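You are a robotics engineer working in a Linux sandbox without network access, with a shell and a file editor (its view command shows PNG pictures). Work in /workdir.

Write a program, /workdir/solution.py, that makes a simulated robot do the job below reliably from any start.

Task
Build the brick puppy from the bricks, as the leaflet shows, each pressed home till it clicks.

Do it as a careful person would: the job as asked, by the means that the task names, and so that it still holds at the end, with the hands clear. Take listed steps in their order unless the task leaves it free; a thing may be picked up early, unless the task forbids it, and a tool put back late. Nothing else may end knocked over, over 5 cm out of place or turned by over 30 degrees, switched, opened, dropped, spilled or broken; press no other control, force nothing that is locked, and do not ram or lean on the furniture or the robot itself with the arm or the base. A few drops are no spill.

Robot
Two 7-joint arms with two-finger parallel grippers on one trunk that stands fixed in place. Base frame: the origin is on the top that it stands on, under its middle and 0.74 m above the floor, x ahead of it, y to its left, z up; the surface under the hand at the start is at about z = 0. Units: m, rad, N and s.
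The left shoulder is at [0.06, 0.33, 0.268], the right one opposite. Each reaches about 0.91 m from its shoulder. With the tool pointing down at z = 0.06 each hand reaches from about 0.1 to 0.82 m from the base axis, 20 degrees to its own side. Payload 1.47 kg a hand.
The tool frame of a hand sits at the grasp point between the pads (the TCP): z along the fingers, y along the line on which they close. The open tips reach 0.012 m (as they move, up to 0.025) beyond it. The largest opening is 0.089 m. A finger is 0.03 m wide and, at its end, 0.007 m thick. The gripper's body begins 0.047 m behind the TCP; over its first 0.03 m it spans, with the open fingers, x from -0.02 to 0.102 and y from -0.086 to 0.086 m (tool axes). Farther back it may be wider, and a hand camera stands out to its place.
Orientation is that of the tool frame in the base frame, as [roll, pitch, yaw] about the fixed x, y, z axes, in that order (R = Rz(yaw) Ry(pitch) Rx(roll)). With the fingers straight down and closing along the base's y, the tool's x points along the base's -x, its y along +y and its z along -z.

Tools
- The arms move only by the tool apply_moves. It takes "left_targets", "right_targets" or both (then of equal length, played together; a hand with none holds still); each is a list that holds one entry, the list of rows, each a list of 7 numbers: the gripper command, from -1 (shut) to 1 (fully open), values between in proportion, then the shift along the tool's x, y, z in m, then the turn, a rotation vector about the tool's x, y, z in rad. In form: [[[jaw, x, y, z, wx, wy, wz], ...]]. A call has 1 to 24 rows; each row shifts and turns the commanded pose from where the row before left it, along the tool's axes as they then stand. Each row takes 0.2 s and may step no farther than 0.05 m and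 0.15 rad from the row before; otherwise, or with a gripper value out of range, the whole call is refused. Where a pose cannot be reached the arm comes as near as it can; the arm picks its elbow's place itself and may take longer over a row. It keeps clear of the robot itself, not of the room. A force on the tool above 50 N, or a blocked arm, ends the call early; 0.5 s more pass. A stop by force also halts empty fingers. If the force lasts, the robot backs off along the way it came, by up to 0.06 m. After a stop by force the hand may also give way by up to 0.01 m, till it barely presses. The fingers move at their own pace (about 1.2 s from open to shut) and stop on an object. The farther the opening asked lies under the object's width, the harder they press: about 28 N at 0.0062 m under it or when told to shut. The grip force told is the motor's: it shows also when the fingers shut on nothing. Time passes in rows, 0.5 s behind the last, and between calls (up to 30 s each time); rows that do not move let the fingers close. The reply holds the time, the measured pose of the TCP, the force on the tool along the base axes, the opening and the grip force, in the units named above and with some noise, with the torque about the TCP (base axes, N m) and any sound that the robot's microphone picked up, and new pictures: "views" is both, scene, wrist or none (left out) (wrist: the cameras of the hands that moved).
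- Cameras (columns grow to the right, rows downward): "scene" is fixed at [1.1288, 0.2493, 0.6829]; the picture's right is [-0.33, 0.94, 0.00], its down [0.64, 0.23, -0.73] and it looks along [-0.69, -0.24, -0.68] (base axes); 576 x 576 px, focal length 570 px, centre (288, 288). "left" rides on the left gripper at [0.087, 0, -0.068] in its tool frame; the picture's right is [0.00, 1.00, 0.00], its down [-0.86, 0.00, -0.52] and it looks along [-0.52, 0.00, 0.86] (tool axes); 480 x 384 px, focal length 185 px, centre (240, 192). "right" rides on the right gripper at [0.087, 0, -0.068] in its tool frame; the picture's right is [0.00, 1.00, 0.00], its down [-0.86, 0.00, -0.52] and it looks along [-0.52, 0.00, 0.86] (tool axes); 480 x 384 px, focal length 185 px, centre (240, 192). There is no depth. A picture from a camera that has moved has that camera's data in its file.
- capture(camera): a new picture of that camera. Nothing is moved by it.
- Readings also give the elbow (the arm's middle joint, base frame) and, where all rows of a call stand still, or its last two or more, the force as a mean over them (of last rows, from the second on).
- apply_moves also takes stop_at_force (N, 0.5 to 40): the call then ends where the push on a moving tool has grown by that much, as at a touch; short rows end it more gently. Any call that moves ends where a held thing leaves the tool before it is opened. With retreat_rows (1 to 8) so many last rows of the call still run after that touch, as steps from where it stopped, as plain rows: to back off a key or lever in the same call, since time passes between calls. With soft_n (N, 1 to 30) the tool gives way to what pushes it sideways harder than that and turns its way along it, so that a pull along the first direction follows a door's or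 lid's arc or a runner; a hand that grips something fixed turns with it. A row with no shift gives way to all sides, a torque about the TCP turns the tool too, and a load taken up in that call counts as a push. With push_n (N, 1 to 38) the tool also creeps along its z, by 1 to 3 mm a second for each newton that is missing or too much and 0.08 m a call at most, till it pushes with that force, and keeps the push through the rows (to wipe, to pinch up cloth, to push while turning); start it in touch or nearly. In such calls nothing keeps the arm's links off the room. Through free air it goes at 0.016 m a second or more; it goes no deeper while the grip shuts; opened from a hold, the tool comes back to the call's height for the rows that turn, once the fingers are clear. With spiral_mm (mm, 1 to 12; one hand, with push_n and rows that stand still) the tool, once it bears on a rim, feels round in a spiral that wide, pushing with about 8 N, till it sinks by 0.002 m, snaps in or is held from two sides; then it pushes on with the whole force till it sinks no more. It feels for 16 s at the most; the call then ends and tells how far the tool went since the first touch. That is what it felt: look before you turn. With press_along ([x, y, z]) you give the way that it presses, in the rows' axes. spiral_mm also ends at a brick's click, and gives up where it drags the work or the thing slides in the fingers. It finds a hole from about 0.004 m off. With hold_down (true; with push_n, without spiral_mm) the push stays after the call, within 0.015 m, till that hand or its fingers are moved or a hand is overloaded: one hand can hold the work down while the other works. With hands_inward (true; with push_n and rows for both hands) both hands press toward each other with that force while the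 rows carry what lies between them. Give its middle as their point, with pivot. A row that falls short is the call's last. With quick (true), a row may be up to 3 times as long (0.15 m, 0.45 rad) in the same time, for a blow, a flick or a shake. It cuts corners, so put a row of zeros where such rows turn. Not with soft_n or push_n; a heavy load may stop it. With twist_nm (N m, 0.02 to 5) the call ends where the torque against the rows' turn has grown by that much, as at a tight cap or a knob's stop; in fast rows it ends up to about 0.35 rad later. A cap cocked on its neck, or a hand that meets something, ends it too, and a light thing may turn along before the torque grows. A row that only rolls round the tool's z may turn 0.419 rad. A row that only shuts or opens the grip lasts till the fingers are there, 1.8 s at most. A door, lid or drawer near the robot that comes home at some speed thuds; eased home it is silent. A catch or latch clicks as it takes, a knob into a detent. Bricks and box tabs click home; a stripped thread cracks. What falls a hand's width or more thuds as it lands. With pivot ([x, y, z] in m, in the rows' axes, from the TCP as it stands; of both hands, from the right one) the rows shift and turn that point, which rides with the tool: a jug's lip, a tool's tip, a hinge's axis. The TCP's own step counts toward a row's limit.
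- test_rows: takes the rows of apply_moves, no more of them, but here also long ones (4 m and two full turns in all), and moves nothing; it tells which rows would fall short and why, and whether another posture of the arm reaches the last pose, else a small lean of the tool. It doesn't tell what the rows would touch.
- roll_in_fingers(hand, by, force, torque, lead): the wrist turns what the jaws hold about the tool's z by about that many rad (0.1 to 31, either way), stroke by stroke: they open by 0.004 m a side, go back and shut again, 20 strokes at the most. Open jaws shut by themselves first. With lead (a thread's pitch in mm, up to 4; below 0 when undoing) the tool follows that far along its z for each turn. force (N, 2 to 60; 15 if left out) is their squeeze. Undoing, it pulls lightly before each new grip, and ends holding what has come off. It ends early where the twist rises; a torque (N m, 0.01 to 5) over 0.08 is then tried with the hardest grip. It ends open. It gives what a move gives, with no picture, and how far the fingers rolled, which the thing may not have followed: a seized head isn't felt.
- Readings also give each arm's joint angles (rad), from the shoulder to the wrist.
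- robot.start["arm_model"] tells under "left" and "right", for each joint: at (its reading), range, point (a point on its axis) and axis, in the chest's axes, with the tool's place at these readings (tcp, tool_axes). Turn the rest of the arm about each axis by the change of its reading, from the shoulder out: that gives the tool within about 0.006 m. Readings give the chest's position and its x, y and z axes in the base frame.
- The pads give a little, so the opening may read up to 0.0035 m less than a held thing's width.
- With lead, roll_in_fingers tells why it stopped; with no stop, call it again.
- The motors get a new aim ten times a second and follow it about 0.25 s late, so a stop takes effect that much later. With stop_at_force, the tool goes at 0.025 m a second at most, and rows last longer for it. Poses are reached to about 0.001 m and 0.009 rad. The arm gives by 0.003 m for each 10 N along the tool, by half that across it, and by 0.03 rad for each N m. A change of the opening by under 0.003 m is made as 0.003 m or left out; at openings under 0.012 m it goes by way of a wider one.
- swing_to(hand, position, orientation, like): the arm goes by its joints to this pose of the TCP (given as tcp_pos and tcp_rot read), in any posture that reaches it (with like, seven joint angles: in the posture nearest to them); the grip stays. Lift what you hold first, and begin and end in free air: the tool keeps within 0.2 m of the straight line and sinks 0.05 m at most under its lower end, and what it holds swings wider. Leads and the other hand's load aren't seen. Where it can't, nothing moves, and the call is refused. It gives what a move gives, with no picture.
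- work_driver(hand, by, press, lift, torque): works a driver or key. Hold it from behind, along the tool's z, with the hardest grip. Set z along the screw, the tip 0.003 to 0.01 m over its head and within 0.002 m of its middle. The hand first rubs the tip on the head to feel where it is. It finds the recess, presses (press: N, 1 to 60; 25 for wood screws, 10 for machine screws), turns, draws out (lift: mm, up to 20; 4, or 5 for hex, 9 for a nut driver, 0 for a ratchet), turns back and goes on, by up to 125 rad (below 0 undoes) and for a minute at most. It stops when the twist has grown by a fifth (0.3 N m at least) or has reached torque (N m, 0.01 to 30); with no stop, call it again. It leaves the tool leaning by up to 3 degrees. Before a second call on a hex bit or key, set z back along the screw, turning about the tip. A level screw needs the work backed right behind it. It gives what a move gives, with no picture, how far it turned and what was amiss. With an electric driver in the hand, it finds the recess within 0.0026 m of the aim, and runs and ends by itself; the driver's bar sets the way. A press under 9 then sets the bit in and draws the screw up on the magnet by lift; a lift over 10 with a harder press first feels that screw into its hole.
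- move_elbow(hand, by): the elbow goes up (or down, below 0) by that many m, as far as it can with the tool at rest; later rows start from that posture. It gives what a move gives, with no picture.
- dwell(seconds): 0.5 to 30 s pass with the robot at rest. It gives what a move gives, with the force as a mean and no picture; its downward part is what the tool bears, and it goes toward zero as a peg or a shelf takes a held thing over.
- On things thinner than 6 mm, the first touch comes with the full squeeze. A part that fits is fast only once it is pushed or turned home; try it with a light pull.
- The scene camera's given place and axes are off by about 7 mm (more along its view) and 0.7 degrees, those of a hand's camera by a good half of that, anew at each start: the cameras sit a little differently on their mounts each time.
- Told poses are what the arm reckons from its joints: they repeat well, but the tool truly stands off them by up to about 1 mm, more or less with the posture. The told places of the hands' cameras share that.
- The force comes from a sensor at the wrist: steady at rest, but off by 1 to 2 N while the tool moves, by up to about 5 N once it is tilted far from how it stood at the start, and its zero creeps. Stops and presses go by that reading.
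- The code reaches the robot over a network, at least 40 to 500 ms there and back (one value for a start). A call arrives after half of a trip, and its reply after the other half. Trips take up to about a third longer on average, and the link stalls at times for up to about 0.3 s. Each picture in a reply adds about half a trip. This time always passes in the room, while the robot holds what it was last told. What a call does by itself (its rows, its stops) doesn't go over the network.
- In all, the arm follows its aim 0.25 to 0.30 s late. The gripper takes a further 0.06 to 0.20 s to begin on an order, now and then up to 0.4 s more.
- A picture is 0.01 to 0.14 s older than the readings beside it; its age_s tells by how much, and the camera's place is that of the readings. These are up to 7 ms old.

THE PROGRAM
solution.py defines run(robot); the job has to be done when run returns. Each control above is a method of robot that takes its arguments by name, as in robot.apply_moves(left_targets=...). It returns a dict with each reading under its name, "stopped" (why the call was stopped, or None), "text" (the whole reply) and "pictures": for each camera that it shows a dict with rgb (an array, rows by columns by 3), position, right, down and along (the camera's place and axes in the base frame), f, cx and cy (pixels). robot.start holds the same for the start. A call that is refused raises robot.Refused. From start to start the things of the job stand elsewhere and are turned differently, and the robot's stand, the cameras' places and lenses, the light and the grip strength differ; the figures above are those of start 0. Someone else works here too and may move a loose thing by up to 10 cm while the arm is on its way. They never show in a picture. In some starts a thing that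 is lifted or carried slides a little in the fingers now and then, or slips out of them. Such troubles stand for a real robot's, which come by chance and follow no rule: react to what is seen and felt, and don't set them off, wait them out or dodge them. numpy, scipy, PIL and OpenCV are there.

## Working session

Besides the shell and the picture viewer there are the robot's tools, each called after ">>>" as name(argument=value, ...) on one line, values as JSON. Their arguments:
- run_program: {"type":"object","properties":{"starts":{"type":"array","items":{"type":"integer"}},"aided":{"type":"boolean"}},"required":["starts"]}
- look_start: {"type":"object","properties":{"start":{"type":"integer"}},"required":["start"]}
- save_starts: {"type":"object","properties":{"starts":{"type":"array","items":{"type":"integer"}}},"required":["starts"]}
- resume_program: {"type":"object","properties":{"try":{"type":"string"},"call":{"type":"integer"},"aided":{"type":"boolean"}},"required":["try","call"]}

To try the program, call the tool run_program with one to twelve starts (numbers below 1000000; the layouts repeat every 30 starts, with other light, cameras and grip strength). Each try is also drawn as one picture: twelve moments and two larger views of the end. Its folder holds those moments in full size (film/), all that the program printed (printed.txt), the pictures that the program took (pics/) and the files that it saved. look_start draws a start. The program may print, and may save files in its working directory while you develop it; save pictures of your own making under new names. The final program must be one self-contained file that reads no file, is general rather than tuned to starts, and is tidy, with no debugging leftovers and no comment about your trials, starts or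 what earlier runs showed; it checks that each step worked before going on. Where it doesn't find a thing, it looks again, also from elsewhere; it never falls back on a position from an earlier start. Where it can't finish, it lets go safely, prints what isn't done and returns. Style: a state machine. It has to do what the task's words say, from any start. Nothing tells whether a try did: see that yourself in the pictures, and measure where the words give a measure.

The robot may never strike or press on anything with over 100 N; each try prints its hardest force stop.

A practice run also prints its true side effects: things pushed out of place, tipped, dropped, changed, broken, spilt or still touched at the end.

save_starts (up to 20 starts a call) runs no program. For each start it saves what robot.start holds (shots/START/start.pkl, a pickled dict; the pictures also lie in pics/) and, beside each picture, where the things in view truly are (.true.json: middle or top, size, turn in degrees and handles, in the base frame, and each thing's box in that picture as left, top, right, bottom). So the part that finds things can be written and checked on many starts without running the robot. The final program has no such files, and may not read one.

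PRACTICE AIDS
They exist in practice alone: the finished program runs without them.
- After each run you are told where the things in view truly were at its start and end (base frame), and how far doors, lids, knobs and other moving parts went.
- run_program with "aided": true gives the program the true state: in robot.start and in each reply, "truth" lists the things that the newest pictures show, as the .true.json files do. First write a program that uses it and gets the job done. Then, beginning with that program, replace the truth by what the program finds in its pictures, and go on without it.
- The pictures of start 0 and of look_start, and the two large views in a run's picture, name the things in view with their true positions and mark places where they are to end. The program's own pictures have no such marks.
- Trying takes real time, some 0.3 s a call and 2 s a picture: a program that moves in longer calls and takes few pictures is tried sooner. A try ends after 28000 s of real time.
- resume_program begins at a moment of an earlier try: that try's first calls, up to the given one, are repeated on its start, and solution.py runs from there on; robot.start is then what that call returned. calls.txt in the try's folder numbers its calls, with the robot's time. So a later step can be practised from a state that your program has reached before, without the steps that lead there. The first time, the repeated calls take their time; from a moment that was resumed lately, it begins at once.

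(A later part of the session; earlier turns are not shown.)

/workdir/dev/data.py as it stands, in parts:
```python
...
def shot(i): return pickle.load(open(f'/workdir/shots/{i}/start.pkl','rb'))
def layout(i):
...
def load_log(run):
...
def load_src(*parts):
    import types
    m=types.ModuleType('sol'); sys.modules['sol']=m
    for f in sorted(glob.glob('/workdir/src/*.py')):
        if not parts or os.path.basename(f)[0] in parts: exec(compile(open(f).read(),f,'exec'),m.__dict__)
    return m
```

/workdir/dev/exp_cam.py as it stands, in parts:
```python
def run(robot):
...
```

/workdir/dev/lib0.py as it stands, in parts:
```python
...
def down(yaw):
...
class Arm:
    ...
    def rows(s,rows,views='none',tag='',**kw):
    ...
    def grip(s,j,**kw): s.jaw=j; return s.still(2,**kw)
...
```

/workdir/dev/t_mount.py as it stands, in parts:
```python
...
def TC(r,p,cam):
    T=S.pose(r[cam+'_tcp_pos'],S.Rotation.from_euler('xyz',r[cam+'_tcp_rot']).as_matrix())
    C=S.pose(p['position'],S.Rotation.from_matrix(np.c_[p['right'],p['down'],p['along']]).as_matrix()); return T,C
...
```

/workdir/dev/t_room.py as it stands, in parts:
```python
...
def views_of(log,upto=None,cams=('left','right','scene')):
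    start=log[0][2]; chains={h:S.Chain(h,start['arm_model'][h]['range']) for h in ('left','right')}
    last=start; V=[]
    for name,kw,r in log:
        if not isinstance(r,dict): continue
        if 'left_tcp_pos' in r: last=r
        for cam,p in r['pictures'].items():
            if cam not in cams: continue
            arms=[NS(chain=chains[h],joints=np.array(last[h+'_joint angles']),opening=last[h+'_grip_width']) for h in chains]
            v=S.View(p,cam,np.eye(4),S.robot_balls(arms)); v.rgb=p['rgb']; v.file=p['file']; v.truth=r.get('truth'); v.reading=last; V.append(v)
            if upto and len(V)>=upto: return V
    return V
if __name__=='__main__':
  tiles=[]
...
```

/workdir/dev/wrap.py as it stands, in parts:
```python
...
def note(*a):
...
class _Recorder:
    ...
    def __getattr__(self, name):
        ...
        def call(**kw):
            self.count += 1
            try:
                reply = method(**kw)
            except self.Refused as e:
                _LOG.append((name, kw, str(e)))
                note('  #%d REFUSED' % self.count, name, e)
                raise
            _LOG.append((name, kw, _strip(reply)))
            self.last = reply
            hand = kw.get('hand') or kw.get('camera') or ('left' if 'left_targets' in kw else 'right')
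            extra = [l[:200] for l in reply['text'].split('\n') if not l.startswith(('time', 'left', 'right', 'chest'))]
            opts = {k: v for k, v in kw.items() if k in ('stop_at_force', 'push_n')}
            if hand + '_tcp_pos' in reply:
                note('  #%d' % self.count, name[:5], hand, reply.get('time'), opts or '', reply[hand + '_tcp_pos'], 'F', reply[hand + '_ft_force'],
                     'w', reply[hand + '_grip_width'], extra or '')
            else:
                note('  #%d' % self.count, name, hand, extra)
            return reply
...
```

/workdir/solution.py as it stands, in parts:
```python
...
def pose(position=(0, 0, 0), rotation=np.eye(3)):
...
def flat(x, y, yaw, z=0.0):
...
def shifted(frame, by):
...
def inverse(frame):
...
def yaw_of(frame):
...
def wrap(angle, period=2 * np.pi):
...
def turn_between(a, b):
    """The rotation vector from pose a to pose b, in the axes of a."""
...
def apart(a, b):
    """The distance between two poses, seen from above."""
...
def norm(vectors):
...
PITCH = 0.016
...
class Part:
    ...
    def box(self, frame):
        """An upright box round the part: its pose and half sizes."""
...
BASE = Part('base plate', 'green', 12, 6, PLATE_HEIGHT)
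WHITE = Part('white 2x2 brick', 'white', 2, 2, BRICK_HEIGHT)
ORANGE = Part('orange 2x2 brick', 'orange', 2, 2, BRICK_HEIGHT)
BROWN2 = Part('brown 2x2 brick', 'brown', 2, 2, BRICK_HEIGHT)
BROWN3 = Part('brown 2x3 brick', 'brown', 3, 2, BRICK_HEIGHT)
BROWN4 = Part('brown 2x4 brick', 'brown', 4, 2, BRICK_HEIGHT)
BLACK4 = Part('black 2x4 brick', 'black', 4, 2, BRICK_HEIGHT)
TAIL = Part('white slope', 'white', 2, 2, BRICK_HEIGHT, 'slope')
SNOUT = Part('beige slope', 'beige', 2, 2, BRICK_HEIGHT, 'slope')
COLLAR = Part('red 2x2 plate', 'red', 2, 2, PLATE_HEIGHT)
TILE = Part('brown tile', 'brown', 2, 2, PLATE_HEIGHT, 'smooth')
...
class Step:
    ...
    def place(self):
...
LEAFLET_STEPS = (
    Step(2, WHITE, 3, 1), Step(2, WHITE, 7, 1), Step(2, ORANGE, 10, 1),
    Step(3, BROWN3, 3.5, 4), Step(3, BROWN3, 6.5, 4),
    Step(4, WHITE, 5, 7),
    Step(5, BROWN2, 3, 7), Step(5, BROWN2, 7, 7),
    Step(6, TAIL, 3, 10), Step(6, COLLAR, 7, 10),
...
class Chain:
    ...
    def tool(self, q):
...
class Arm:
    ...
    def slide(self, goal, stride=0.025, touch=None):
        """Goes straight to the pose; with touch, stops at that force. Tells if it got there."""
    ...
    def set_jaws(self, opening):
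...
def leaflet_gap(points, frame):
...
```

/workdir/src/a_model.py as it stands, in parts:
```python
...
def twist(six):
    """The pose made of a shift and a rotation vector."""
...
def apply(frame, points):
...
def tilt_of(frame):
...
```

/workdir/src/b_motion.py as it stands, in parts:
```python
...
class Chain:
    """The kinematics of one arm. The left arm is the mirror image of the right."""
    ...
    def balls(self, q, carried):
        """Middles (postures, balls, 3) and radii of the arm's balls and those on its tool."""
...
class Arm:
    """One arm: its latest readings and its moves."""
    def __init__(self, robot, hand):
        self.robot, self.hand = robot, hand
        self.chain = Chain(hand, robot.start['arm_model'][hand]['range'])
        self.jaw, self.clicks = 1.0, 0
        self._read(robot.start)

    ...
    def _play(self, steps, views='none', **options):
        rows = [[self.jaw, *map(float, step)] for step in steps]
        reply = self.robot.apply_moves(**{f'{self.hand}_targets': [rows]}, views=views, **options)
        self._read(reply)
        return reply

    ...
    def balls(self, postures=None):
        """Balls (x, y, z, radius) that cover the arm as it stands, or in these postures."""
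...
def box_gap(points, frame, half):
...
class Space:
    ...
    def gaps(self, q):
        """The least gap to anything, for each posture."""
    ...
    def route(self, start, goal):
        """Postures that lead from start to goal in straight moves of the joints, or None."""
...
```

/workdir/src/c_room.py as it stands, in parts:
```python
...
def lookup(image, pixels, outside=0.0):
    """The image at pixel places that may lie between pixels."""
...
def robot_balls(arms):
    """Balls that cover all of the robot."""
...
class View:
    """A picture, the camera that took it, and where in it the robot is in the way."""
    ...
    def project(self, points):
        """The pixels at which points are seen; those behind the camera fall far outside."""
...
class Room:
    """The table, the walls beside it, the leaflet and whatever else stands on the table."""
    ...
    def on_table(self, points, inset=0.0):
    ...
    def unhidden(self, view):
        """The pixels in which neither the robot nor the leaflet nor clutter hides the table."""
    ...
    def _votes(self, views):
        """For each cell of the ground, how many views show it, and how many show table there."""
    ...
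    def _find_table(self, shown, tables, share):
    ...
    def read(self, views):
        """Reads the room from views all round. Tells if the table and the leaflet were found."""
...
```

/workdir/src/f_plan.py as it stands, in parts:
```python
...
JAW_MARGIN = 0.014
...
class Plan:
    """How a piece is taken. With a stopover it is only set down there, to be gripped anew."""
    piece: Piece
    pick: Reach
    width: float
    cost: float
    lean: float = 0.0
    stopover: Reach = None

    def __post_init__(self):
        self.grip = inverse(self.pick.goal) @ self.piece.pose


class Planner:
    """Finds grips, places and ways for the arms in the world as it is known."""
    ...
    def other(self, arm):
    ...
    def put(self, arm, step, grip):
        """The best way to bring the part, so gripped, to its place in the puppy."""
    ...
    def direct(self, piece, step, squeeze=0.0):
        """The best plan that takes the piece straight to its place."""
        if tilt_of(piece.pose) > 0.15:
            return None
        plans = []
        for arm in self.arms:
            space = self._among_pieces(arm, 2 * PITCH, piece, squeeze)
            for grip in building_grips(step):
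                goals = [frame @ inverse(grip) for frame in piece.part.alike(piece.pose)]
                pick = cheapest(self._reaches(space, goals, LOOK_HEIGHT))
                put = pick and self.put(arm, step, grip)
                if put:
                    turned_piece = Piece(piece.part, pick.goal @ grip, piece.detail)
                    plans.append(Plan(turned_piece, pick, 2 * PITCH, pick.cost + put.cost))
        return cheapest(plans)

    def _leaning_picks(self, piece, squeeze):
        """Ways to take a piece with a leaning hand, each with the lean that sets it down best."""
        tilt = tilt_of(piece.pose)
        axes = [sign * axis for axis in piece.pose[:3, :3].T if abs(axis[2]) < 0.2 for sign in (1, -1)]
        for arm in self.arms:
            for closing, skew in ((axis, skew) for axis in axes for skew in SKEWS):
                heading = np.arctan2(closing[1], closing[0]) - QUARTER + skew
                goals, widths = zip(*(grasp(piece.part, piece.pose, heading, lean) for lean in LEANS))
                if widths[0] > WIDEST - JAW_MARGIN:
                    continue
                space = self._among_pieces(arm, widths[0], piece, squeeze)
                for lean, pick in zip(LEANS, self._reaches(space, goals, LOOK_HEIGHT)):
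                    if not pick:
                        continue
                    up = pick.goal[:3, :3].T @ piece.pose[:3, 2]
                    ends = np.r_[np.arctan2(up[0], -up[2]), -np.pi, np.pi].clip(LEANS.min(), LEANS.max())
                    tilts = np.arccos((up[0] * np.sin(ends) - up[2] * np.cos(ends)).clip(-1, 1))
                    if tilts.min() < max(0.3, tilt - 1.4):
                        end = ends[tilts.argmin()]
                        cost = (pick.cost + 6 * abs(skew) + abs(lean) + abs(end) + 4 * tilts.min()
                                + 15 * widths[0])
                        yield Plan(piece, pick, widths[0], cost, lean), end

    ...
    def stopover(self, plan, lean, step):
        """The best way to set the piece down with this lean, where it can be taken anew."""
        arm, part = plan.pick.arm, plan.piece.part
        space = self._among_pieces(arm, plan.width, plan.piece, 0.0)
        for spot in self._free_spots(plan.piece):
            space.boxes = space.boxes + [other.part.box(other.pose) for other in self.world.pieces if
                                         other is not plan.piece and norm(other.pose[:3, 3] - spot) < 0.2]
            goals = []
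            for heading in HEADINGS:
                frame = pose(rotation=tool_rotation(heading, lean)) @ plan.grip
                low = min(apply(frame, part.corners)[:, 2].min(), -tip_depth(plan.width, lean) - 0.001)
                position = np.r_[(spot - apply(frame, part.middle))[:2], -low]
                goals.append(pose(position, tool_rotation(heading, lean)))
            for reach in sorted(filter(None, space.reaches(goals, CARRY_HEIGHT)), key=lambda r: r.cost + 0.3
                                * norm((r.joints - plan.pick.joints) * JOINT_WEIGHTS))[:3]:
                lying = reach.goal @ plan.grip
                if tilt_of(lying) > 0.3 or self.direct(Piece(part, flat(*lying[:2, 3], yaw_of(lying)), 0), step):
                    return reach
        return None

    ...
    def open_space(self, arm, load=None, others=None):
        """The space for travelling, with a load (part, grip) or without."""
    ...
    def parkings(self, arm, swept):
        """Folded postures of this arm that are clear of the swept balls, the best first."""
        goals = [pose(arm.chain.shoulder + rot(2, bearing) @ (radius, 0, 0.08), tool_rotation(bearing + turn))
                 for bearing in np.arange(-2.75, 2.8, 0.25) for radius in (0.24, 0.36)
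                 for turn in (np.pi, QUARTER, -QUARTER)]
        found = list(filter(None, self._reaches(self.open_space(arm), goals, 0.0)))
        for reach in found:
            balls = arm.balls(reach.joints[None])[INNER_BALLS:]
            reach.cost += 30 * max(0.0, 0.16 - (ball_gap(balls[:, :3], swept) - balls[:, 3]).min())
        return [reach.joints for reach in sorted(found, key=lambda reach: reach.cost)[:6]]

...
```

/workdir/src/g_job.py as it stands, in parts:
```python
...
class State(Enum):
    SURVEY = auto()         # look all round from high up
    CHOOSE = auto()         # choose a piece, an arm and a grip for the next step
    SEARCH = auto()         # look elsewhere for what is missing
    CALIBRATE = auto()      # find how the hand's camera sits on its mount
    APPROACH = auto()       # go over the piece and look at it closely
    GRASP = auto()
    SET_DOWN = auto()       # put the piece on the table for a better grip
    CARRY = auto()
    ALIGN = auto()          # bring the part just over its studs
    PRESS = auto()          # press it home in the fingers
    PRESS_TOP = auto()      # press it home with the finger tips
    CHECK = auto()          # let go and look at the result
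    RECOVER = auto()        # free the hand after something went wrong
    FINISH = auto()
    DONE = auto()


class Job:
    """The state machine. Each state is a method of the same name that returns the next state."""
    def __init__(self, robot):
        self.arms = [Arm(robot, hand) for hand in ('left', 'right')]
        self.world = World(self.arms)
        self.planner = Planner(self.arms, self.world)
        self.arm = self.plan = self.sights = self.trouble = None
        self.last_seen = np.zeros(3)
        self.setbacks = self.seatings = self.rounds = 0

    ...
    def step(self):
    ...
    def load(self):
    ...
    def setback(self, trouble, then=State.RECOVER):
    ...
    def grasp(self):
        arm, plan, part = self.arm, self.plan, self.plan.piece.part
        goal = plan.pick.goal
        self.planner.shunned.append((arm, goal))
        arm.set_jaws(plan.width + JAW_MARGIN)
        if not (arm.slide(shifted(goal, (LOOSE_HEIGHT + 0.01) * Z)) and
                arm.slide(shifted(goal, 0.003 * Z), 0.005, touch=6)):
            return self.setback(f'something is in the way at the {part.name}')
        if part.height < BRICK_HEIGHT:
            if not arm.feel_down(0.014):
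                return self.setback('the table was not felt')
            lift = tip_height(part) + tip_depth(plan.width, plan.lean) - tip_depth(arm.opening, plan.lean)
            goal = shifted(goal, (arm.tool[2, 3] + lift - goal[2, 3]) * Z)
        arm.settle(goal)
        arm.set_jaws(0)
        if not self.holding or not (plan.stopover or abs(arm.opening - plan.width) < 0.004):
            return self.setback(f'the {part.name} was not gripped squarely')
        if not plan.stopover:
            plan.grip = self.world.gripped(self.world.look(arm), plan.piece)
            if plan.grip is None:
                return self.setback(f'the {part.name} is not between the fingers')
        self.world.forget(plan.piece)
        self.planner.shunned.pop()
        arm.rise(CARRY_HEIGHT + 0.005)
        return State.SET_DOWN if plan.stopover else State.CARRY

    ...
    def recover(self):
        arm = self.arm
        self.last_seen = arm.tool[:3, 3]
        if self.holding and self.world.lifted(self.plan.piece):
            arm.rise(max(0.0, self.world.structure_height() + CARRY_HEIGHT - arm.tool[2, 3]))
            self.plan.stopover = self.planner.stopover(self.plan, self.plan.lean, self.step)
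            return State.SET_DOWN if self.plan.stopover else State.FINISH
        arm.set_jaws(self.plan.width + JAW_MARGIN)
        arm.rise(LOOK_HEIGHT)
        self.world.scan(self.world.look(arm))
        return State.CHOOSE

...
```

```bash
cd /workdir && python - <<'E'
s=open('src/f_plan.py').read()
s=s.replace('''    width: float
    cost: float
    lean: float = 0.0
    stopover: Reach = None

    def __post_init__(self):
        self.grip = inverse(self.pick.goal) @ self.piece.pose
''','''    grip: np.ndarray        # the piece's pose in the tool frame
    width: float
    cost: float
    lean: float = 0.0
    stopover: Reach = None
''')
s=s.replace('''                    turned_piece = Piece(piece.part, pick.goal @ grip, piece.detail)
                    plans.append(Plan(turned_piece, pick, 2 * PITCH, pick.cost + put.cost))''','''                    plans.append(Plan(piece, pick, grip, 2 * PITCH, pick.cost + put.cost))''')
s=s.replace("yield Plan(piece, pick, widths[0], cost, lean), end","yield Plan(piece, pick, inverse(pick.goal) @ piece.pose, widths[0], cost, lean), end")
s=s.replace("Piece(part, flat(*lying[:2, 3], yaw_of(lying)), 0), step)","Piece(part, flat(*lying[:2, 3], yaw_of(lying))), step)")
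open('src/f_plan.py','w').write(s)
s=open('src/g_job.py').read()
s=s.replace("plan.grip = self.world.gripped(self.world.look(arm), plan.piece)\n            if plan.grip is None:\n                return self.setback(f'the {part.name} is not between the fingers')",
"grip = self.world.gripped(self.world.look(arm), part, plan.pick.goal @ plan.grip)\n            if grip is None:\n                return self.setback(f'the {part.name} is not between the fingers')\n            plan.grip = grip")
s=s.replace("self.world.forget(plan.piece)","self.world.pieces.remove(plan.piece)").replace("self.world.lifted(self.plan.piece)","self.plan.piece not in self.world.pieces")
s=s.replace("self.arm = self.plan = self.sights = self.trouble = None","self.arm = self.plan = self.goal = self.sights = self.trouble = None")
s=s.replace('''        for arm in self.arms:
            if arm.tool[2, 3] < 0.25:''','''        if self.arm and self.holding:
            self.arm.slide(shifted(self.arm.tool, (0.02 - self.arm.tool[2, 3]) * Z), touch=3)
            self.arm.set_jaws(self.plan.width + JAW_MARGIN)
        for arm in self.arms:
            if arm.tool[2, 3] < 0.25:''')
open('src/g_job.py','w').write(s)
E
cat > src/e_world.py <<'E'


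# ----------------------------------------------------------------------------------------------
# What is known of the parts on the table
# ----------------------------------------------------------------------------------------------

@dataclass(eq=False)
class Piece:
    """A loose part, with the view in which it was last seen."""
    part: Part
    pose: np.ndarray
    view: View = None


class World:
    """The room, the base plate with what is built on it, and the loose pieces."""

    def __init__(self, arms):
        self.arms, self.room = arms, Room()
        self.plate, self.built, self.pieces = None, [], []
        self.trims = {}

    def look(self, arm):
        picture = arm.picture()
        return View(picture, arm.hand, self.trims.get(arm.hand, np.eye(4)), robot_balls(self.arms))

    def structure_height(self):
        return max([BASE.full_height] + [step.place[2, 3] + step.part.full_height for step in self.built])

    def structure_boxes(self):
        if self.plate is None:
            return []
        return [BASE.box(self.plate)] + [step.part.box(self.plate @ step.place) for step in self.built]

    def away_from_neighbour(self, step):
        """The direction away from a built part that the step's part comes to lie against, or zero."""
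        def length(of):
            return of.part.half[int(of.yaw != 0)] / PITCH
        sides = [np.sign(step.column - other.column) for other in self.built if other.level == step.level
                 and abs(step.column - other.column) < length(step) + length(other) + 0.5]
        return sum(sides) * self.plate[:3, 0]

    def expect(self, part, frame):
        """Notes a piece that was just set down."""
        if tilt_of(frame) < 0.3:
            self.pieces.append(Piece(part, flat(*frame[:2, 3], yaw_of(frame))))

    def likely_places(self, part, near):
        """Places to look at for a part, each with a height to look from."""
        alike = [piece.pose[:3, 3] for piece in self.pieces if piece.part.colour == part.colour]
        grid = GROUND[::44, ::44].reshape(-1, 3)
        grid = grid[self.room.on_table(grid, 0.02) & (leaflet_gap(grid, self.room.leaflet) > 0)]
        grid = grid[np.argsort(norm(grid - near))]
        return [(near, 0.2)] + [(place, 0.11) for place in alike] + [(place, 0.22) for place in grid]
E
cat > dev/truthworld.py <<'E'


# ---- development: perception replaced by the truth ----
_NAMES = {'green base plate': BASE, 'white two-by-two brick': WHITE, 'orange two-by-two brick': ORANGE, 'brown two-by-three brick': BROWN3, 'brown two-by-two brick': BROWN2,
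          'white two-by-two sloped brick': TAIL, 'red two-by-two building plate': COLLAR, 'brown two-by-four brick': BROWN4, 'black two-by-four brick': BLACK4,
          'beige two-by-two sloped brick': SNOUT, 'brown two-by-two building tile': TILE}


def _things(truth):
    things = truth if isinstance(truth, list) else truth.get('things', [])
    out = []
    for t in things:
        part = _NAMES.get(t['name'])
        if part:
            c = np.array(t['centre'], float)
            out.append((part, flat(c[0], c[1], np.radians(t['yaw']), c[2] - part.full_height / 2), t))
    return out


class TruthWorld(World):
    def look(self, arm):
        view = super().look(arm)
        view.truth = _things(arm.robot.last['truth'])
        return view

    def survey(self, views):
        if not self.room.read(views):
            return False
        for view in views:
            self.scan(view, False)
        return True

    def scan(self, view, prune=True):
        self.find_plate(view)
        clear = self.room.unhidden(view)
        for piece in list(self.pieces):
            if prune and lookup(clear, view.project(piece.pose[None, :3, 3]))[0] > 0.9 and norm(piece.pose[:3, 3] - view.eye) < 0.4:
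                self.pieces.remove(piece)
        for part, frame, t in view.truth:
            if part is BASE or frame[2, 3] > 0.004:
                continue
            if t['tilt'] > 10:
                note('TILTED', t)
                continue
            frame[2, 3] = 0
            self.pieces = [p for p in self.pieces if apart(p.pose, frame) > 0.02] + [Piece(part, frame, view)]

    def find_plate(self, view, load=None):
        for part, frame, t in view.truth:
            if part is BASE:
                frame[2, 3] = 0
                self.plate = frame if self.plate is None else min(BASE.alike(frame), key=lambda f: norm(turn_between(f, self.plate)))
                return True
        return False

    def calibrate(self, hand, views):
        self.trims[hand] = np.eye(4)
        return True

    def gripped(self, view, part, frame):
        return self.held(view, part, inverse(view.tool) @ frame)

    def held(self, view, part, grip):
        guess = view.tool @ grip
        near = [(f, t) for p, f, t in view.truth if p is part and norm(f[:3, 3] - guess[:3, 3]) < 0.02]
        if not near:
            return None
        frame = min(part.alike(near[0][0]), key=lambda f: norm(turn_between(f, guess)))
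        new = inverse(view.tool) @ frame
        note('HELD', part.name, (new[:3, 3] * 1000).round(1), 'tilt', near[0][1]['tilt'], 'SLID' if norm(new[:3, 3] - grip[:3, 3]) > 0.0018 else '')
        return pose(new[:3, 3], grip[:3, :3])

    def confirm(self, view, step):
        self.find_plate(view)
        home = self.plate @ step.place
        ok = any(p is step.part and norm(f[:3, 3] - home[:3, 3]) < 0.0025 for p, f, t in view.truth)
        if ok:
            self.built.append(step)
        return ok


World = TruthWorld
E
cat > dev/trace.py <<'E'


# ---- development: state trace ----
def _traced(self):
    state = State.SURVEY
    while state is not State.DONE:
        n = len(self.world.built)
        note('STATE', state.name, n, LEAFLET_STEPS[n].part.name if n < 14 else '', 'cpu %.0f' % _time.process_time(),
             ('RELAY lean %.2f' % self.plan.lean) if state is State.GRASP and self.plan.stopover else '')
        state = getattr(self, state.name.lower())()


def _setback(self, trouble, then=State.RECOVER, _old=Job.setback):
    note('SETBACK', trouble)
    print('setback at call', self.arms[0].robot.count, ':', trouble)
    return _old(self, trouble, then)


Job.run, Job.setback = _traced, _setback
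E
cat > dev/build.sh <<'E'
#!/bin/bash
# build.sh final | dev | truth
cd /workdir
case $1 in
 final) cat src/*.py > solution.py;;
 dev) cat src/*.py dev/trace.py dev/wrap.py > solution.py;;
 truth) cat src/*.py dev/truthworld.py dev/trace.py dev/wrap.py > solution.py;;
esac
python -m py_compile solution.py && wc -l solution.py
E
chmod +x dev/build.sh; dev/build.sh truth
python - <<'E'
import sys; sys.path.insert(0,'/workdir/dev')
from data import *
l=load_log('010_start31'); print(str(l[0][2]['truth'])[:300]); print([str(r['truth'])[:300] for n,k,r in l if n=='apply_moves'][0])
E
```

```text
1513 solution.py
[{'name': 'green base plate', 'centre': [0.427, 0.008, 0.005], 'size': [0.192, 0.096, 0.011], 'yaw': -7.0, 'tilt': 0, 'foot_top_z': [0.0, 0.011]}, {'name': 'white two-by-two brick', 'centre': [0.785, -0.106, 0.012], 'size': [0.032, 0.032, 0.023], 'yaw': -82.0, 'tilt': 0, 'foot_top_z': [0.0, 0.023]},
[{'name': 'green base plate', 'centre': [0.427, 0.008, 0.005], 'size': [0.192, 0.096, 0.011], 'yaw': -7.0, 'tilt': 0, 'foot_top_z': [0.0, 0.011]}, {'name': 'white two-by-two brick', 'centre': [0.785, -0.106, 0.012], 'size': [0.032, 0.032, 0.023], 'yaw': -82.0, 'tilt': 0, 'foot_top_z': [0.0, 0.023]},
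```

```bash
cd /workdir && cat > dev/tables.py <<'E'
from data import *
S=load_src('a','b','c')
from types import SimpleNamespace as NS
out={}
for i in range(30):
    V=[]
    for n in (i,i+30):
        if not os.path.exists(f'/workdir/shots/{n}'): continue
        s=shot(n); arms=[S.Arm(NS(start=s),h) for h in ('left','right')]
        V+=[S.View(p,c,np.eye(4),S.robot_balls(arms)) for c,p in s['pictures'].items()]
    L=[t for t in layout(i) if t['name']=='leaflet'][0]
    Lt=S.flat(*L['centre'][:2],np.radians(L['yaw']))@S.pose((0,-0.0965,0))
    room=S.Room(); room.leaflet=Lt
    room._find_table(*room._votes(V),0.5)
    f,h=room.table
    k=np.round((S.yaw_of(Lt)-S.yaw_of(f))/S.QUARTER); f=f@S.flat(0,0,k*S.QUARTER); h=h[::-1] if k%2 else h
    back=f[:2,1]@f[:2,3]+h[1]
    print(i,f[:2,3],'yaw %.1f'%np.degrees(S.yaw_of(f)),h*2,'leaflet rel %.1f'%np.degrees(S.wrap(S.yaw_of(Lt)-S.yaw_of(f))),'wall behind %.3f'%(back-f[:2,1]@Lt[:2,3]),'leaflet along %.2f'%(f[:2,0]@(Lt[:2,3]-f[:2,3])),'shoulder-wall %.3f'%min(back-f[:2,1]@(0.06,y) for y in (.33,-.33)))
    out[i]=(f,h,Lt)
pickle.dump(out,open('/workdir/dev/tables.pkl','wb'))
E
python dev/tables.py
```

```text
0 [ 0.4425 -0.0425] yaw 180.0 [1.415 0.885] leaflet rel -1.0 wall behind 0.221 leaflet along -0.04 shoulder-wall 0.155
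1 [ 0.455 -0.04 ] yaw 180.0 [1.4  0.86] leaflet rel -4.0 wall behind 0.219 leaflet along 0.05 shoulder-wall 0.140
2 [0.4162 0.1403] yaw -135.3 [1.4206 0.8829] leaflet rel 1.3 wall behind 0.308 leaflet along 0.06 shoulder-wall 0.358
3 [ 0.3435 -0.0588] yaw -89.7 [1.3846 0.8794] leaflet rel 5.7 wall behind 0.279 leaflet along 0.02 shoulder-wall 0.721
4 [ 0.4446 -0.0327] yaw 179.3 [1.3719 0.8518] leaflet rel -1.3 wall behind 0.232 leaflet along -0.12 shoulder-wall 0.124
5 [0.3425 0.0225] yaw -90.0 [1.425 0.885] leaflet rel -15.0 wall behind 0.260 leaflet along -0.03 shoulder-wall 0.725
6 [ 0.3752 -0.0928] yaw -44.2 [1.341  0.8829] leaflet rel -8.8 wall behind 0.246 leaflet along -0.08 shoulder-wall 0.358
7 [ 0.445 -0.04 ] yaw -180.0 [1.39 0.87] leaflet rel 3.0 wall behind 0.243 leaflet along 0.05 shoulder-wall 0.145
8 [ 0.355 -0.055] yaw -90.0 [1.38 0.87] leaflet rel 0.0 wall behind 0.233 leaflet along -0.01 shoulder-wall 0.730
9 [ 0.4337 -0.1638] yaw -45.0 [1.3612 0.891 ] leaflet rel 0.0 wall behind 0.250 leaflet along -0.02 shoulder-wall 0.361
10 [ 0.3385 -0.0782] yaw -43.7 [1.4318 0.8906] leaflet rel -6.3 wall behind 0.251 leaflet along 0.11 shoulder-wall 0.343
11 [ 0.3675 -0.035 ] yaw -180.0 [1.355 0.87 ] leaflet rel 4.0 wall behind 0.240 leaflet along -0.06 shoulder-wall 0.140
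12 [ 0.3747 -0.1284] yaw -91.1 [1.4305 0.8913] leaflet rel 4.1 wall behind 0.291 leaflet along 0.09 shoulder-wall 0.757
13 [ 0.44 -0.04] yaw 180.0 [1.42 0.88] leaflet rel -1.0 wall behind 0.227 leaflet along -0.02 shoulder-wall 0.150
14 [ 0.4422 -0.1654] yaw -45.9 [1.3419 0.8731] leaflet rel 0.9 wall behind 0.323 leaflet along 0.03 shoulder-wall 0.366
15 [ 0.3675 -0.23  ] yaw -45.0 [1.3824 0.8803] leaflet rel -2.0 wall behind 0.309 leaflet along 0.09 shoulder-wall 0.262
16 [ 0.34  -0.165] yaw -90.0 [1.42 0.89] leaflet rel -2.0 wall behind 0.276 leaflet along 0.07 shoulder-wall 0.725
17 [ 0.479  -0.2731] yaw -45.4 [1.2363 0.8623] leaflet rel -6.6 wall behind 0.283 leaflet along -0.10 shoulder-wall 0.306
18 [0.4004 0.1199] yaw -135.3 [1.2664 0.8818] leaflet rel 15.3 wall behind 0.299 leaflet along 0.18 shoulder-wall 0.360
19 [0.4313 0.1537] yaw -135.0 [1.3789 0.8733] leaflet rel -1.0 wall behind 0.256 leaflet along 0.10 shoulder-wall 0.357
20 [ 0.3505 -0.0541] yaw -89.2 [1.4031 0.8679] leaflet rel -6.8 wall behind 0.241 leaflet along -0.05 shoulder-wall 0.719
21 [0.4175 0.2125] yaw -135.0 [1.4071 0.8839] leaflet rel 2.0 wall behind 0.219 leaflet along 0.04 shoulder-wall 0.311
22 [ 0.325 -0.15 ] yaw -90.0 [1.39 0.91] leaflet rel -5.0 wall behind 0.264 leaflet along 0.01 shoulder-wall 0.720
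23 [ 0.4082 -0.1243] yaw -45.5 [1.4389 0.8678] leaflet rel 2.5 wall behind 0.254 leaflet along 0.10 shoulder-wall 0.363
24 [0.3377 0.0649] yaw -135.6 [1.4341 0.8844] leaflet rel -6.4 wall behind 0.269 leaflet along -0.07 shoulder-wall 0.355
25 [0.343  0.2979] yaw -90.3 [1.384  0.8724] leaflet rel -4.7 wall behind 0.299 leaflet along 0.05 shoulder-wall 0.716
26 [ 0.4625 -0.045 ] yaw 180.0 [1.345 0.87 ] leaflet rel -6.0 wall behind 0.240 leaflet along 0.11 shoulder-wall 0.150
27 [0.3956 0.1349] yaw -135.5 [1.2523 0.878 ] leaflet rel -7.5 wall behind 0.226 leaflet along 0.07 shoulder-wall 0.343
28 [ 0.3475 -0.0325] yaw 180.0 [1.355 0.855] leaflet rel -6.0 wall behind 0.211 leaflet along -0.07 shoulder-wall 0.130
29 [0.5195 0.3287] yaw -136.4 [1.1164 0.8905] leaflet rel 3.4 wall behind 0.309 leaflet along 0.19 shoulder-wall 0.285
```

```bash
cd /workdir && cat > dev/mock.py <<'E'
"""A kinematic stand-in for the robot, to exercise the planner and the state machine."""
from data import *
import time
S=load_src()
notes=[]
S.note=lambda *a: notes.append(' '.join(map(str,a))); S._time=time
exec(open('/workdir/dev/truthworld.py').read(),S.__dict__); exec(open('/workdir/dev/trace.py').read(),S.__dict__)
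TABLES=pickle.load(open('/workdir/dev/tables.pkl','rb'))
R=S.Rotation
class Mock:
    class Refused(Exception): pass
    def __init__(s,i):
        s.start=shot(i); s.count=0; s.swings=0; s.path=0
        s.ch={h:S.Chain(h,s.start['arm_model'][h]['range']) for h in ('left','right')}
        s.q={h:np.array(s.start[h+'_joint angles']) for h in s.ch}; s.w={h:0.0888 for h in s.ch}; s.held={h:None for h in s.ch}
        s.things=[[p,S.shifted(f,-f[2,3]*S.Z)] for p,f,t in S._things(layout(i))]; s.heard=''; s.qlog=[]
    def ik(s,h,T):
        q=s.q[h].copy()
        for _ in range(6):
            F=s.ch[h].tool(q); e=np.r_[T[:3,3]-F[:3,3],F[:3,:3]@S.turn_between(F,T)]
            if np.linalg.norm(e)<1e-5: break
            J=[]
            for k in range(7):
                G=s.ch[h].tool(q+1e-5*np.eye(7)[k]); J.append(np.r_[G[:3,3]-F[:3,3],F[:3,:3]@S.turn_between(F,G)]/1e-5)
            J=np.array(J).T; q=q+J.T@np.linalg.solve(J@J.T+1e-6*np.eye(6),e)
            q=q.clip(*s.ch[h].limits.T)
        s.q[h]=q
    def reply(s,stopped=None):
        r={'stopped':stopped,'text':s.heard,'pictures':{'left':1,'right':1}}; s.heard=''; s.count+=1
        for h in s.ch:
            T=s.ch[h].tool(s.q[h])
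            if s.held[h]: s.held[h][0][1]=T@s.held[h][1]
            r.update({h+'_tcp_pos':T[:3,3],h+'_tcp_rot':R.from_matrix(T[:3,:3]).as_euler('xyz'),h+'_joint angles':s.q[h],h+'_ft_force':[0,0,0],h+'_grip_width':s.w[h]})
        return r
    def move_elbow(s,hand,by): return s.reply()
    def swing_to(s,hand,position,orientation,like):
        s.swings+=1; s.q[hand]=np.array(like); return s.reply()
    def apply_moves(s,views,stop_at_force=None,push_n=None,soft_n=None,**kw):
        h=list(kw)[0].split('_')[0]; rows=np.array(kw[h+'_targets'][0]); T=s.ch[h].tool(s.q[h])
        assert len(rows)<=24 and S.norm(rows[:,1:4]).max()<=0.05 and S.norm(rows[:,4:]).max()<=0.15, rows
        want=(rows[0,0]+1)/2*0.0888
        if s.held[h]:
            if want>s.w[h]:
                t=s.held[h][0]; s.held[h]=None; s.w[h]=want
                if t[1][2,3]<0.004: t[1]=S.flat(*t[1][:2,3],S.yaw_of(t[1]))
        elif want==0:
            tip=S.apply(T,(0,0,0.02)); t=min(s.things[1:] if s.things[0][0] is S.BASE else [t for t in s.things if t[0] is not S.BASE],key=lambda t:S.norm(t[1][:3,3]-tip))
            if S.norm(t[1][:3,3]-tip)<0.03: s.held[h]=(t,S.inverse(T)@t[1]); s.w[h]=np.ptp(S.apply(t[1],t[0].corners)@T[:3,1])
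            else: s.w[h]=0
        else: s.w[h]=want
        if push_n and push_n>10:
            s.heard='heard: click'; T=S.shifted(T,-0.003*S.Z)
            if not s.held[h]:
                for t in s.things:
                    if t[0] is S.TILE: t[1][2,3]=17*0.0064
        for k,row in enumerate(rows):
            T=T@S.twist(row[1:])
            if stop_at_force==3 and k==6: s.ik(h,T); return s.reply('stopped')
        s.ik(h,T); return s.reply()
class MockWorld(S.TruthWorld):
    def look(self,arm):
        m=arm.robot; v=type('V',(),{})(); arm.picture(); v.tool=arm.tool; m.pics=getattr(m,'pics',0)+1
        v.truth=[(p,f.copy(),{'tilt':0}) for p,f in m.things]; return v
    def survey(self,views):
        f,h,L=TABLES[self.arms[0].robot.layout]; r=self.room
        back=f[:2,1]@f[:2,3]+h[1]; h=np.array([0.7,0.44]); r.table=(f,h); r.leaflet=L
        r.walls=[(f[:2,1],back-0.005),(f[:2,0],f[:2,0]@f[:2,3]+0.82),(-f[:2,0],-f[:2,0]@f[:2,3]+0.82)]
        self.scan(views[0]); return True
    def scan(self,view,prune=False):
        self.find_plate(view); self.pieces=[S.Piece(p,S.shifted(f,-f[2,3]*S.Z),view) for p,f,t in view.truth if p is not S.BASE and f[2,3]<0.004]
S.World=MockWorld
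if __name__=='__main__':
    for i in map(int,sys.argv[1:]):
        notes.clear(); m=Mock(i); m.layout=i%30; t=time.time()
        job=S.Job(m); job.run()
        st=[n for n in notes if n.startswith('STATE')]
        print(i,'built',len(job.world.built),'calls',m.count,'swings',m.swings,'pics',m.pics,'cal',list(job.world.trims),'approaches',sum('APPROACH' in n for n in st),[n.split(' cpu')[0][12:]+n[-5:] for n in st if 'RELAY' in n],'%.0f s'%(time.time()-t),flush=True)
        open(f'/tmp/mock{i}.txt','w').write('\n'.join(notes))
E
python dev/mock.py 8 0
```

```text
setback at call 221 : the white 2x2 brick was not found in reach
Not done, as the white 2x2 brick was not found in reach. Still to put on: white 2x2 brick (step 4), brown 2x2 brick (step 5), brown 2x2 brick (step 5), white slope (step 6), red 2x2 plate (step 6), brown 2x4 brick (step 7), black 2x4 brick (step 8), beige slope (step 8), brown tile (step 9).
8 built 5 calls 222 swings 83 pics 63 cal ['left'] approaches 6 ['5 white 2x2 brick-0.25'] 3 s
setback at call 71 : no way to the orange 2x2 brick
setback at call 73 : no way to the orange 2x2 brick
setback at call 75 : no way to the orange 2x2 brick
setback at call 77 : no way to the orange 2x2 brick
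setback at call 361 : the black 2x4 brick was not found in reach
Not done, as the black 2x4 brick was not found in reach. Still to put on: black 2x4 brick (step 8), beige slope (step 8), brown tile (step 9).
0 built 11 calls 362 swings 115 pics 90 cal ['left', 'right'] approaches 16 ['11 black 2x4 brick-0.60'] 16 s
```

```bash
cd /workdir && sed -i 's/if t\[1\]\[2,3\]<0.004: t\[1\]=S.flat/if t[1][2,3]<0.0062: t[1]=S.flat/' dev/mock.py && cat > /tmp/dbg.py <<'E'
import sys; sys.path.insert(0,'/workdir/dev')
from mock import *
old=S.Planner.travel
def travel(self,arm,joints,load=None):
    q0=arm.joints.copy(); ok=old(self,arm,joints,load)
    if not ok:
        o=self.other(arm)
        print('FAIL',arm.hand,q0,joints,'other',o.joints,o.tool[:3,3])
        print(' alone',self.open_space(arm,load).gaps(np.array([q0,joints])),'with',self.open_space(arm,load,o.balls()).gaps(np.array([q0,joints])), self.open_space(arm,load).route(q0,joints))
    return ok
S.Planner.travel=travel
m=Mock(int(sys.argv[1])); m.layout=int(sys.argv[1]); job=S.Job(m); job.run()
print([n for n in notes if 'RELAY' in n])
E
python /tmp/dbg.py 0
```

```text
setback at call 50 : the white 2x2 brick is not in its place
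setback at call 71 : the white 2x2 brick is not in its place
FAIL right [ 2.5    -0.3983 -0.      2.0873  0.      1.4526  1.5708] [0.399  0.4376 0.     1.8402 0.     0.8638 2.7311] other [ 0.8308  0.7004  0.      1.2346 -0.      1.2066  1.0403] [ 0.5    -0.152   0.1616]
 alone [0.0229 0.0501] with [ 0.0229 -0.0685] None
FAIL right [ 2.5    -0.3983 -0.      2.0873  0.      1.4526  1.5708] [0.4399 0.2854 0.     2.0687 0.     0.7875 1.2013] other [ 0.8308  0.7004  0.      1.2346 -0.      1.2066  1.0403] [ 0.5    -0.152   0.1616]
 alone [0.0229 0.051 ] with [ 0.0229 -0.0734] None
FAIL right [ 2.5    -0.3983 -0.      2.0873  0.      1.4526  1.5708] [ 0.3333  0.2281  0.      2.1503  0.      0.7632 -0.4762] other [ 0.8308  0.7004  0.      1.2346 -0.      1.2066  1.0403] [ 0.5    -0.152   0.1616]
 alone [0.0229 0.0489] with [ 0.0229 -0.0809] None
FAIL right [ 2.5    -0.3983 -0.      2.0873  0.      1.4526  1.5708] [ 0.3014  0.3838  0.      1.9227  0.      0.835  -2.0788] other [ 0.8308  0.7004  0.      1.2346 -0.      1.2066  1.0403] [ 0.5    -0.152   0.1616]
 alone [0.0229 0.0483] with [ 0.0229 -0.0924] None
FAIL right [ 2.5    -0.3983 -0.      2.0873  0.      1.4526  1.5708] [0.9602 0.4567 0.     1.8085 0.     0.8764 0.9602] other [ 0.8308  0.7004  0.      1.2346 -0.      1.2066  1.0403] [ 0.5    -0.152   0.1616]
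 alone [0.0229 0.052 ] with [ 0.0229 -0.0332] None
setback at call 74 : no way to the white 2x2 brick
FAIL right [ 2.5    -0.3511  0.      1.8443  0.      1.6484  1.5708] [0.9602 0.4567 0.     1.8085 0.     0.8764 2.531 ] other [ 0.8308  0.7004  0.      1.2346 -0.      1.2066  1.0403] [ 0.5    -0.152   0.1616]
 alone [0.0282 0.052 ] with [ 0.0282 -0.0332] None
setback at call 76 : no way to the white 2x2 brick
setback at call 104 : the white 2x2 brick is not in its place
setback at call 175 : the white 2x2 brick was not found in reach
Not done, as the white 2x2 brick was not found in reach. Still to put on: white 2x2 brick (step 2), white 2x2 brick (step 2), orange 2x2 brick (step 2), brown 2x3 brick (step 3), brown 2x3 brick (step 3), white 2x2 brick (step 4), brown 2x2 brick (step 5), brown 2x2 brick (step 5), white slope (step 6), red 2x2 plate (step 6), brown 2x4 brick (step 7), black 2x4 brick (step 8), beige slope (step 8), brown tile (step 9).
[]
```

```bash
cd /workdir && python - <<'E'
s=open('src/f_plan.py').read()
s=s.replace("for bearing in np.arange(-2.75, 2.8, 0.25) for radius in (0.24, 0.36)","for bearing in np.arange(-1.8, 1.0, 0.2) * arm.chain.mirror[1] for radius in (0.2, 0.26, 0.36)")
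s=s.replace("30 * max(0.0, 0.16 - (ball_gap","40 * max(0.0, 0.12 - (ball_gap")
open('src/f_plan.py','w').write(s)
s=open('dev/mock.py').read()
s=s.replace("if t[1][2,3]<0.0062: t[1]","if S.box_gap(t[1][:3,3]*[1,1,0],*S.BASE.box([f for p,f in s.things if p is S.BASE][0]))>0.01: t[1]")
open('dev/mock.py','w').write(s)
E
(python dev/mock.py $(seq 0 2 29) > /tmp/a.txt 2>&1 &  python dev/mock.py $(seq 1 2 29) > /tmp/b.txt 2>&1; wait); cat /tmp/a.txt /tmp/b.txt | grep -v "puppy is built" | cut -c1-260
```

```text
Still running in the background as job /tmp/bash_jobs.1000/276943c04a1f (pid 2344).
```

```bash
cat /tmp/a.txt /tmp/b.txt | grep -v "puppy is built" | cut -c1-260; ps aux | grep mock.py | head
```

```text
0 built 14 calls 376 swings 88 pics 88 cal ['left', 'right'] approaches 15 ['11 black 2x4 brick-0.60'] 3 s
2 built 14 calls 352 swings 65 pics 88 cal ['right', 'left'] approaches 15 ['9 red 2x2 plate-0.25'] 2 s
4 built 14 calls 372 swings 86 pics 88 cal ['right', 'left'] approaches 15 ['5 white 2x2 brick-0.45'] 10 s
setback at call 292 : no way to the brown 2x4 brick
setback at call 304 : the brown 2x4 brick did not get to its place
setback at call 320 : the brown 2x4 brick did not get to its place
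setback at call 335 : the brown 2x4 brick did not get to its place
setback at call 350 : the brown 2x4 brick did not get to its place
setback at call 365 : the brown 2x4 brick did not get to its place
setback at call 380 : the brown 2x4 brick did not get to its place
setback at call 395 : the brown 2x4 brick did not get to its place
setback at call 410 : the brown 2x4 brick did not get to its place
setback at call 425 : the brown 2x4 brick did not get to its place
setback at call 440 : the brown 2x4 brick did not get to its place
setback at call 455 : the brown 2x4 brick did not get to its place
setback at call 470 : the brown 2x4 brick did not get to its place
setback at call 485 : the brown 2x4 brick did not get to its place
setback at call 500 : the brown 2x4 brick did not get to its place
Not done, as the brown 2x4 brick did not get to its place. Still to put on: brown 2x4 brick (step 7), black 2x4 brick (step 8), beige slope (step 8), brown tile (step 9).
6 built 10 calls 503 swings 93 pics 114 cal ['left', 'right'] approaches 28 ['1 white 2x2 brick-0.25', '5 white 2x2 brick-0.25', '8 white slope 0.25'] 44 s
8 built 14 calls 385 swings 76 pics 92 cal ['left', 'right'] approaches 17 ['5 white 2x2 brick-0.25', '8 white slope-0.25', '9 red 2x2 plate 0.25'] 7 s
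setback at call 283 : the brown 2x2 brick was not found in reach
Not done, as the brown 2x2 brick was not found in reach. Still to put on: brown 2x2 brick (step 5), white slope (step 6), red 2x2 plate (step 6), brown 2x4 brick (step 7), black 2x4 brick (step 8), beige slope (step 8), brown tile (step 9).
10 built 7 calls 284 swings 107 pics 75 cal ['right', 'left'] approaches 8 ['5 white 2x2 brick-0.25'] 9 s
setback at call 379 : the black 2x4 brick was not found in reach
Not done, as the black 2x4 brick was not found in reach. Still to put on: black 2x4 brick (step 8), beige slope (step 8), brown tile (step 9).
12 built 11 calls 380 swings 121 pics 98 cal ['left', 'right'] approaches 13 ['4 brown 2x3 brick 0.25', '8 white slope-0.25'] 5 s
setback at call 388 : the red 2x2 plate was not found in reach
Not done, as the red 2x2 plate was not found in reach. Still to put on: red 2x2 plate (step 6), brown 2x4 brick (step 7), black 2x4 brick (step 8), beige slope (step 8), brown tile (step 9).
14 built 9 calls 389 swings 134 pics 90 cal ['left', 'right'] approaches 14 ['1 white 2x2 brick 0.00', '2 orange 2x2 brick 0.00', '3 brown 2x3 brick 0.00', '4 brown 2x3 brick-0.25', '5 white 2x2 brick 0.25'] 14 s
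setback at call 393 : the beige slope was not found in reach
Not done, as the beige slope was not found in reach. Still to put on: beige slope (step 8), brown tile (step 9).
16 built 12 calls 395 swings 116 pics 103 cal ['right', 'left'] approaches 14 ['4 brown 2x3 brick-0.25', '7 brown 2x2 brick-0.45'] 4 s
setback at call 280 : the brown 2x2 brick was not found in reach
Not done, as the brown 2x2 brick was not found in reach. Still to put on: brown 2x2 brick (step 5), white slope (step 6), red 2x2 plate (step 6), brown 2x4 brick (step 7), black 2x4 brick (step 8), beige slope (step 8), brown tile (step 9).
18 built 7 calls 280 swings 101 pics 78 cal ['right', 'left'] approaches 8 ['5 white 2x2 brick-0.25'] 5 s
20 built 14 calls 409 swings 100 pics 92 cal ['right', 'left'] approaches 17 ['1 white 2x2 brick-0.60', '5 white 2x2 brick-0.45', '13 brown tile-0.25'] 6 s
22 built 14 calls 394 swings 86 pics 92 cal ['left', 'right'] approaches 17 ['1 white 2x2 brick-0.25', '2 orange 2x2 brick 0.00', '5 white 2x2 brick-0.45'] 5 s
setback at call 131 : the orange 2x2 brick was not found in reach
Not done, as the orange 2x2 brick was not found in reach. Still to put on: orange 2x2 brick (step 2), brown 2x3 brick (step 3), brown 2x3 brick (step 3), white 2x2 brick (step 4), brown 2x2 brick (step 5), brown 2x2 brick (step 5), white slope (step 6), red 2x
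24 built 2 calls 131 swings 58 pics 44 cal ['right'] approaches 2 [] 3 s
26 built 14 calls 444 swings 80 pics 98 cal ['left'] approaches 22 ['2 orange 2x2 brick-0.25', '4 brown 2x3 brick-0.25', '7 brown 2x2 brick-0.25', '8 white slope-0.60', '9 red 2x2 plate 0.25', '10 brown 2x4 brick 0.70', '11 black 2x4 brick 0.50', '13 brown til
28 built 14 calls 373 swings 74 pics 90 cal ['right', 'left'] approaches 16 ['4 brown 2x3 brick-0.25', '11 black 2x4 brick-0.25'] 6 s
1 built 14 calls 390 swings 80 pics 92 cal ['left', 'right'] approaches 17 ['4 brown 2x3 brick 1.12', '5 white 2x2 brick 0.50', '11 black 2x4 brick 0.25'] 5 s
setback at call 333 : the red 2x2 plate was not found in reach
Not done, as the red 2x2 plate was not found in reach. Still to put on: red 2x2 plate (step 6), brown 2x4 brick (step 7), black 2x4 brick (step 8), beige slope (step 8), brown tile (step 9).
3 built 9 calls 335 swings 109 pics 89 cal ['left', 'right'] approaches 11 ['2 orange 2x2 brick 0.00', '7 brown 2x2 brick-0.60'] 279 s
agent     2377  0.0  0.0   4320  2652 ?        S    10:46   0:00 grep mock.py
```

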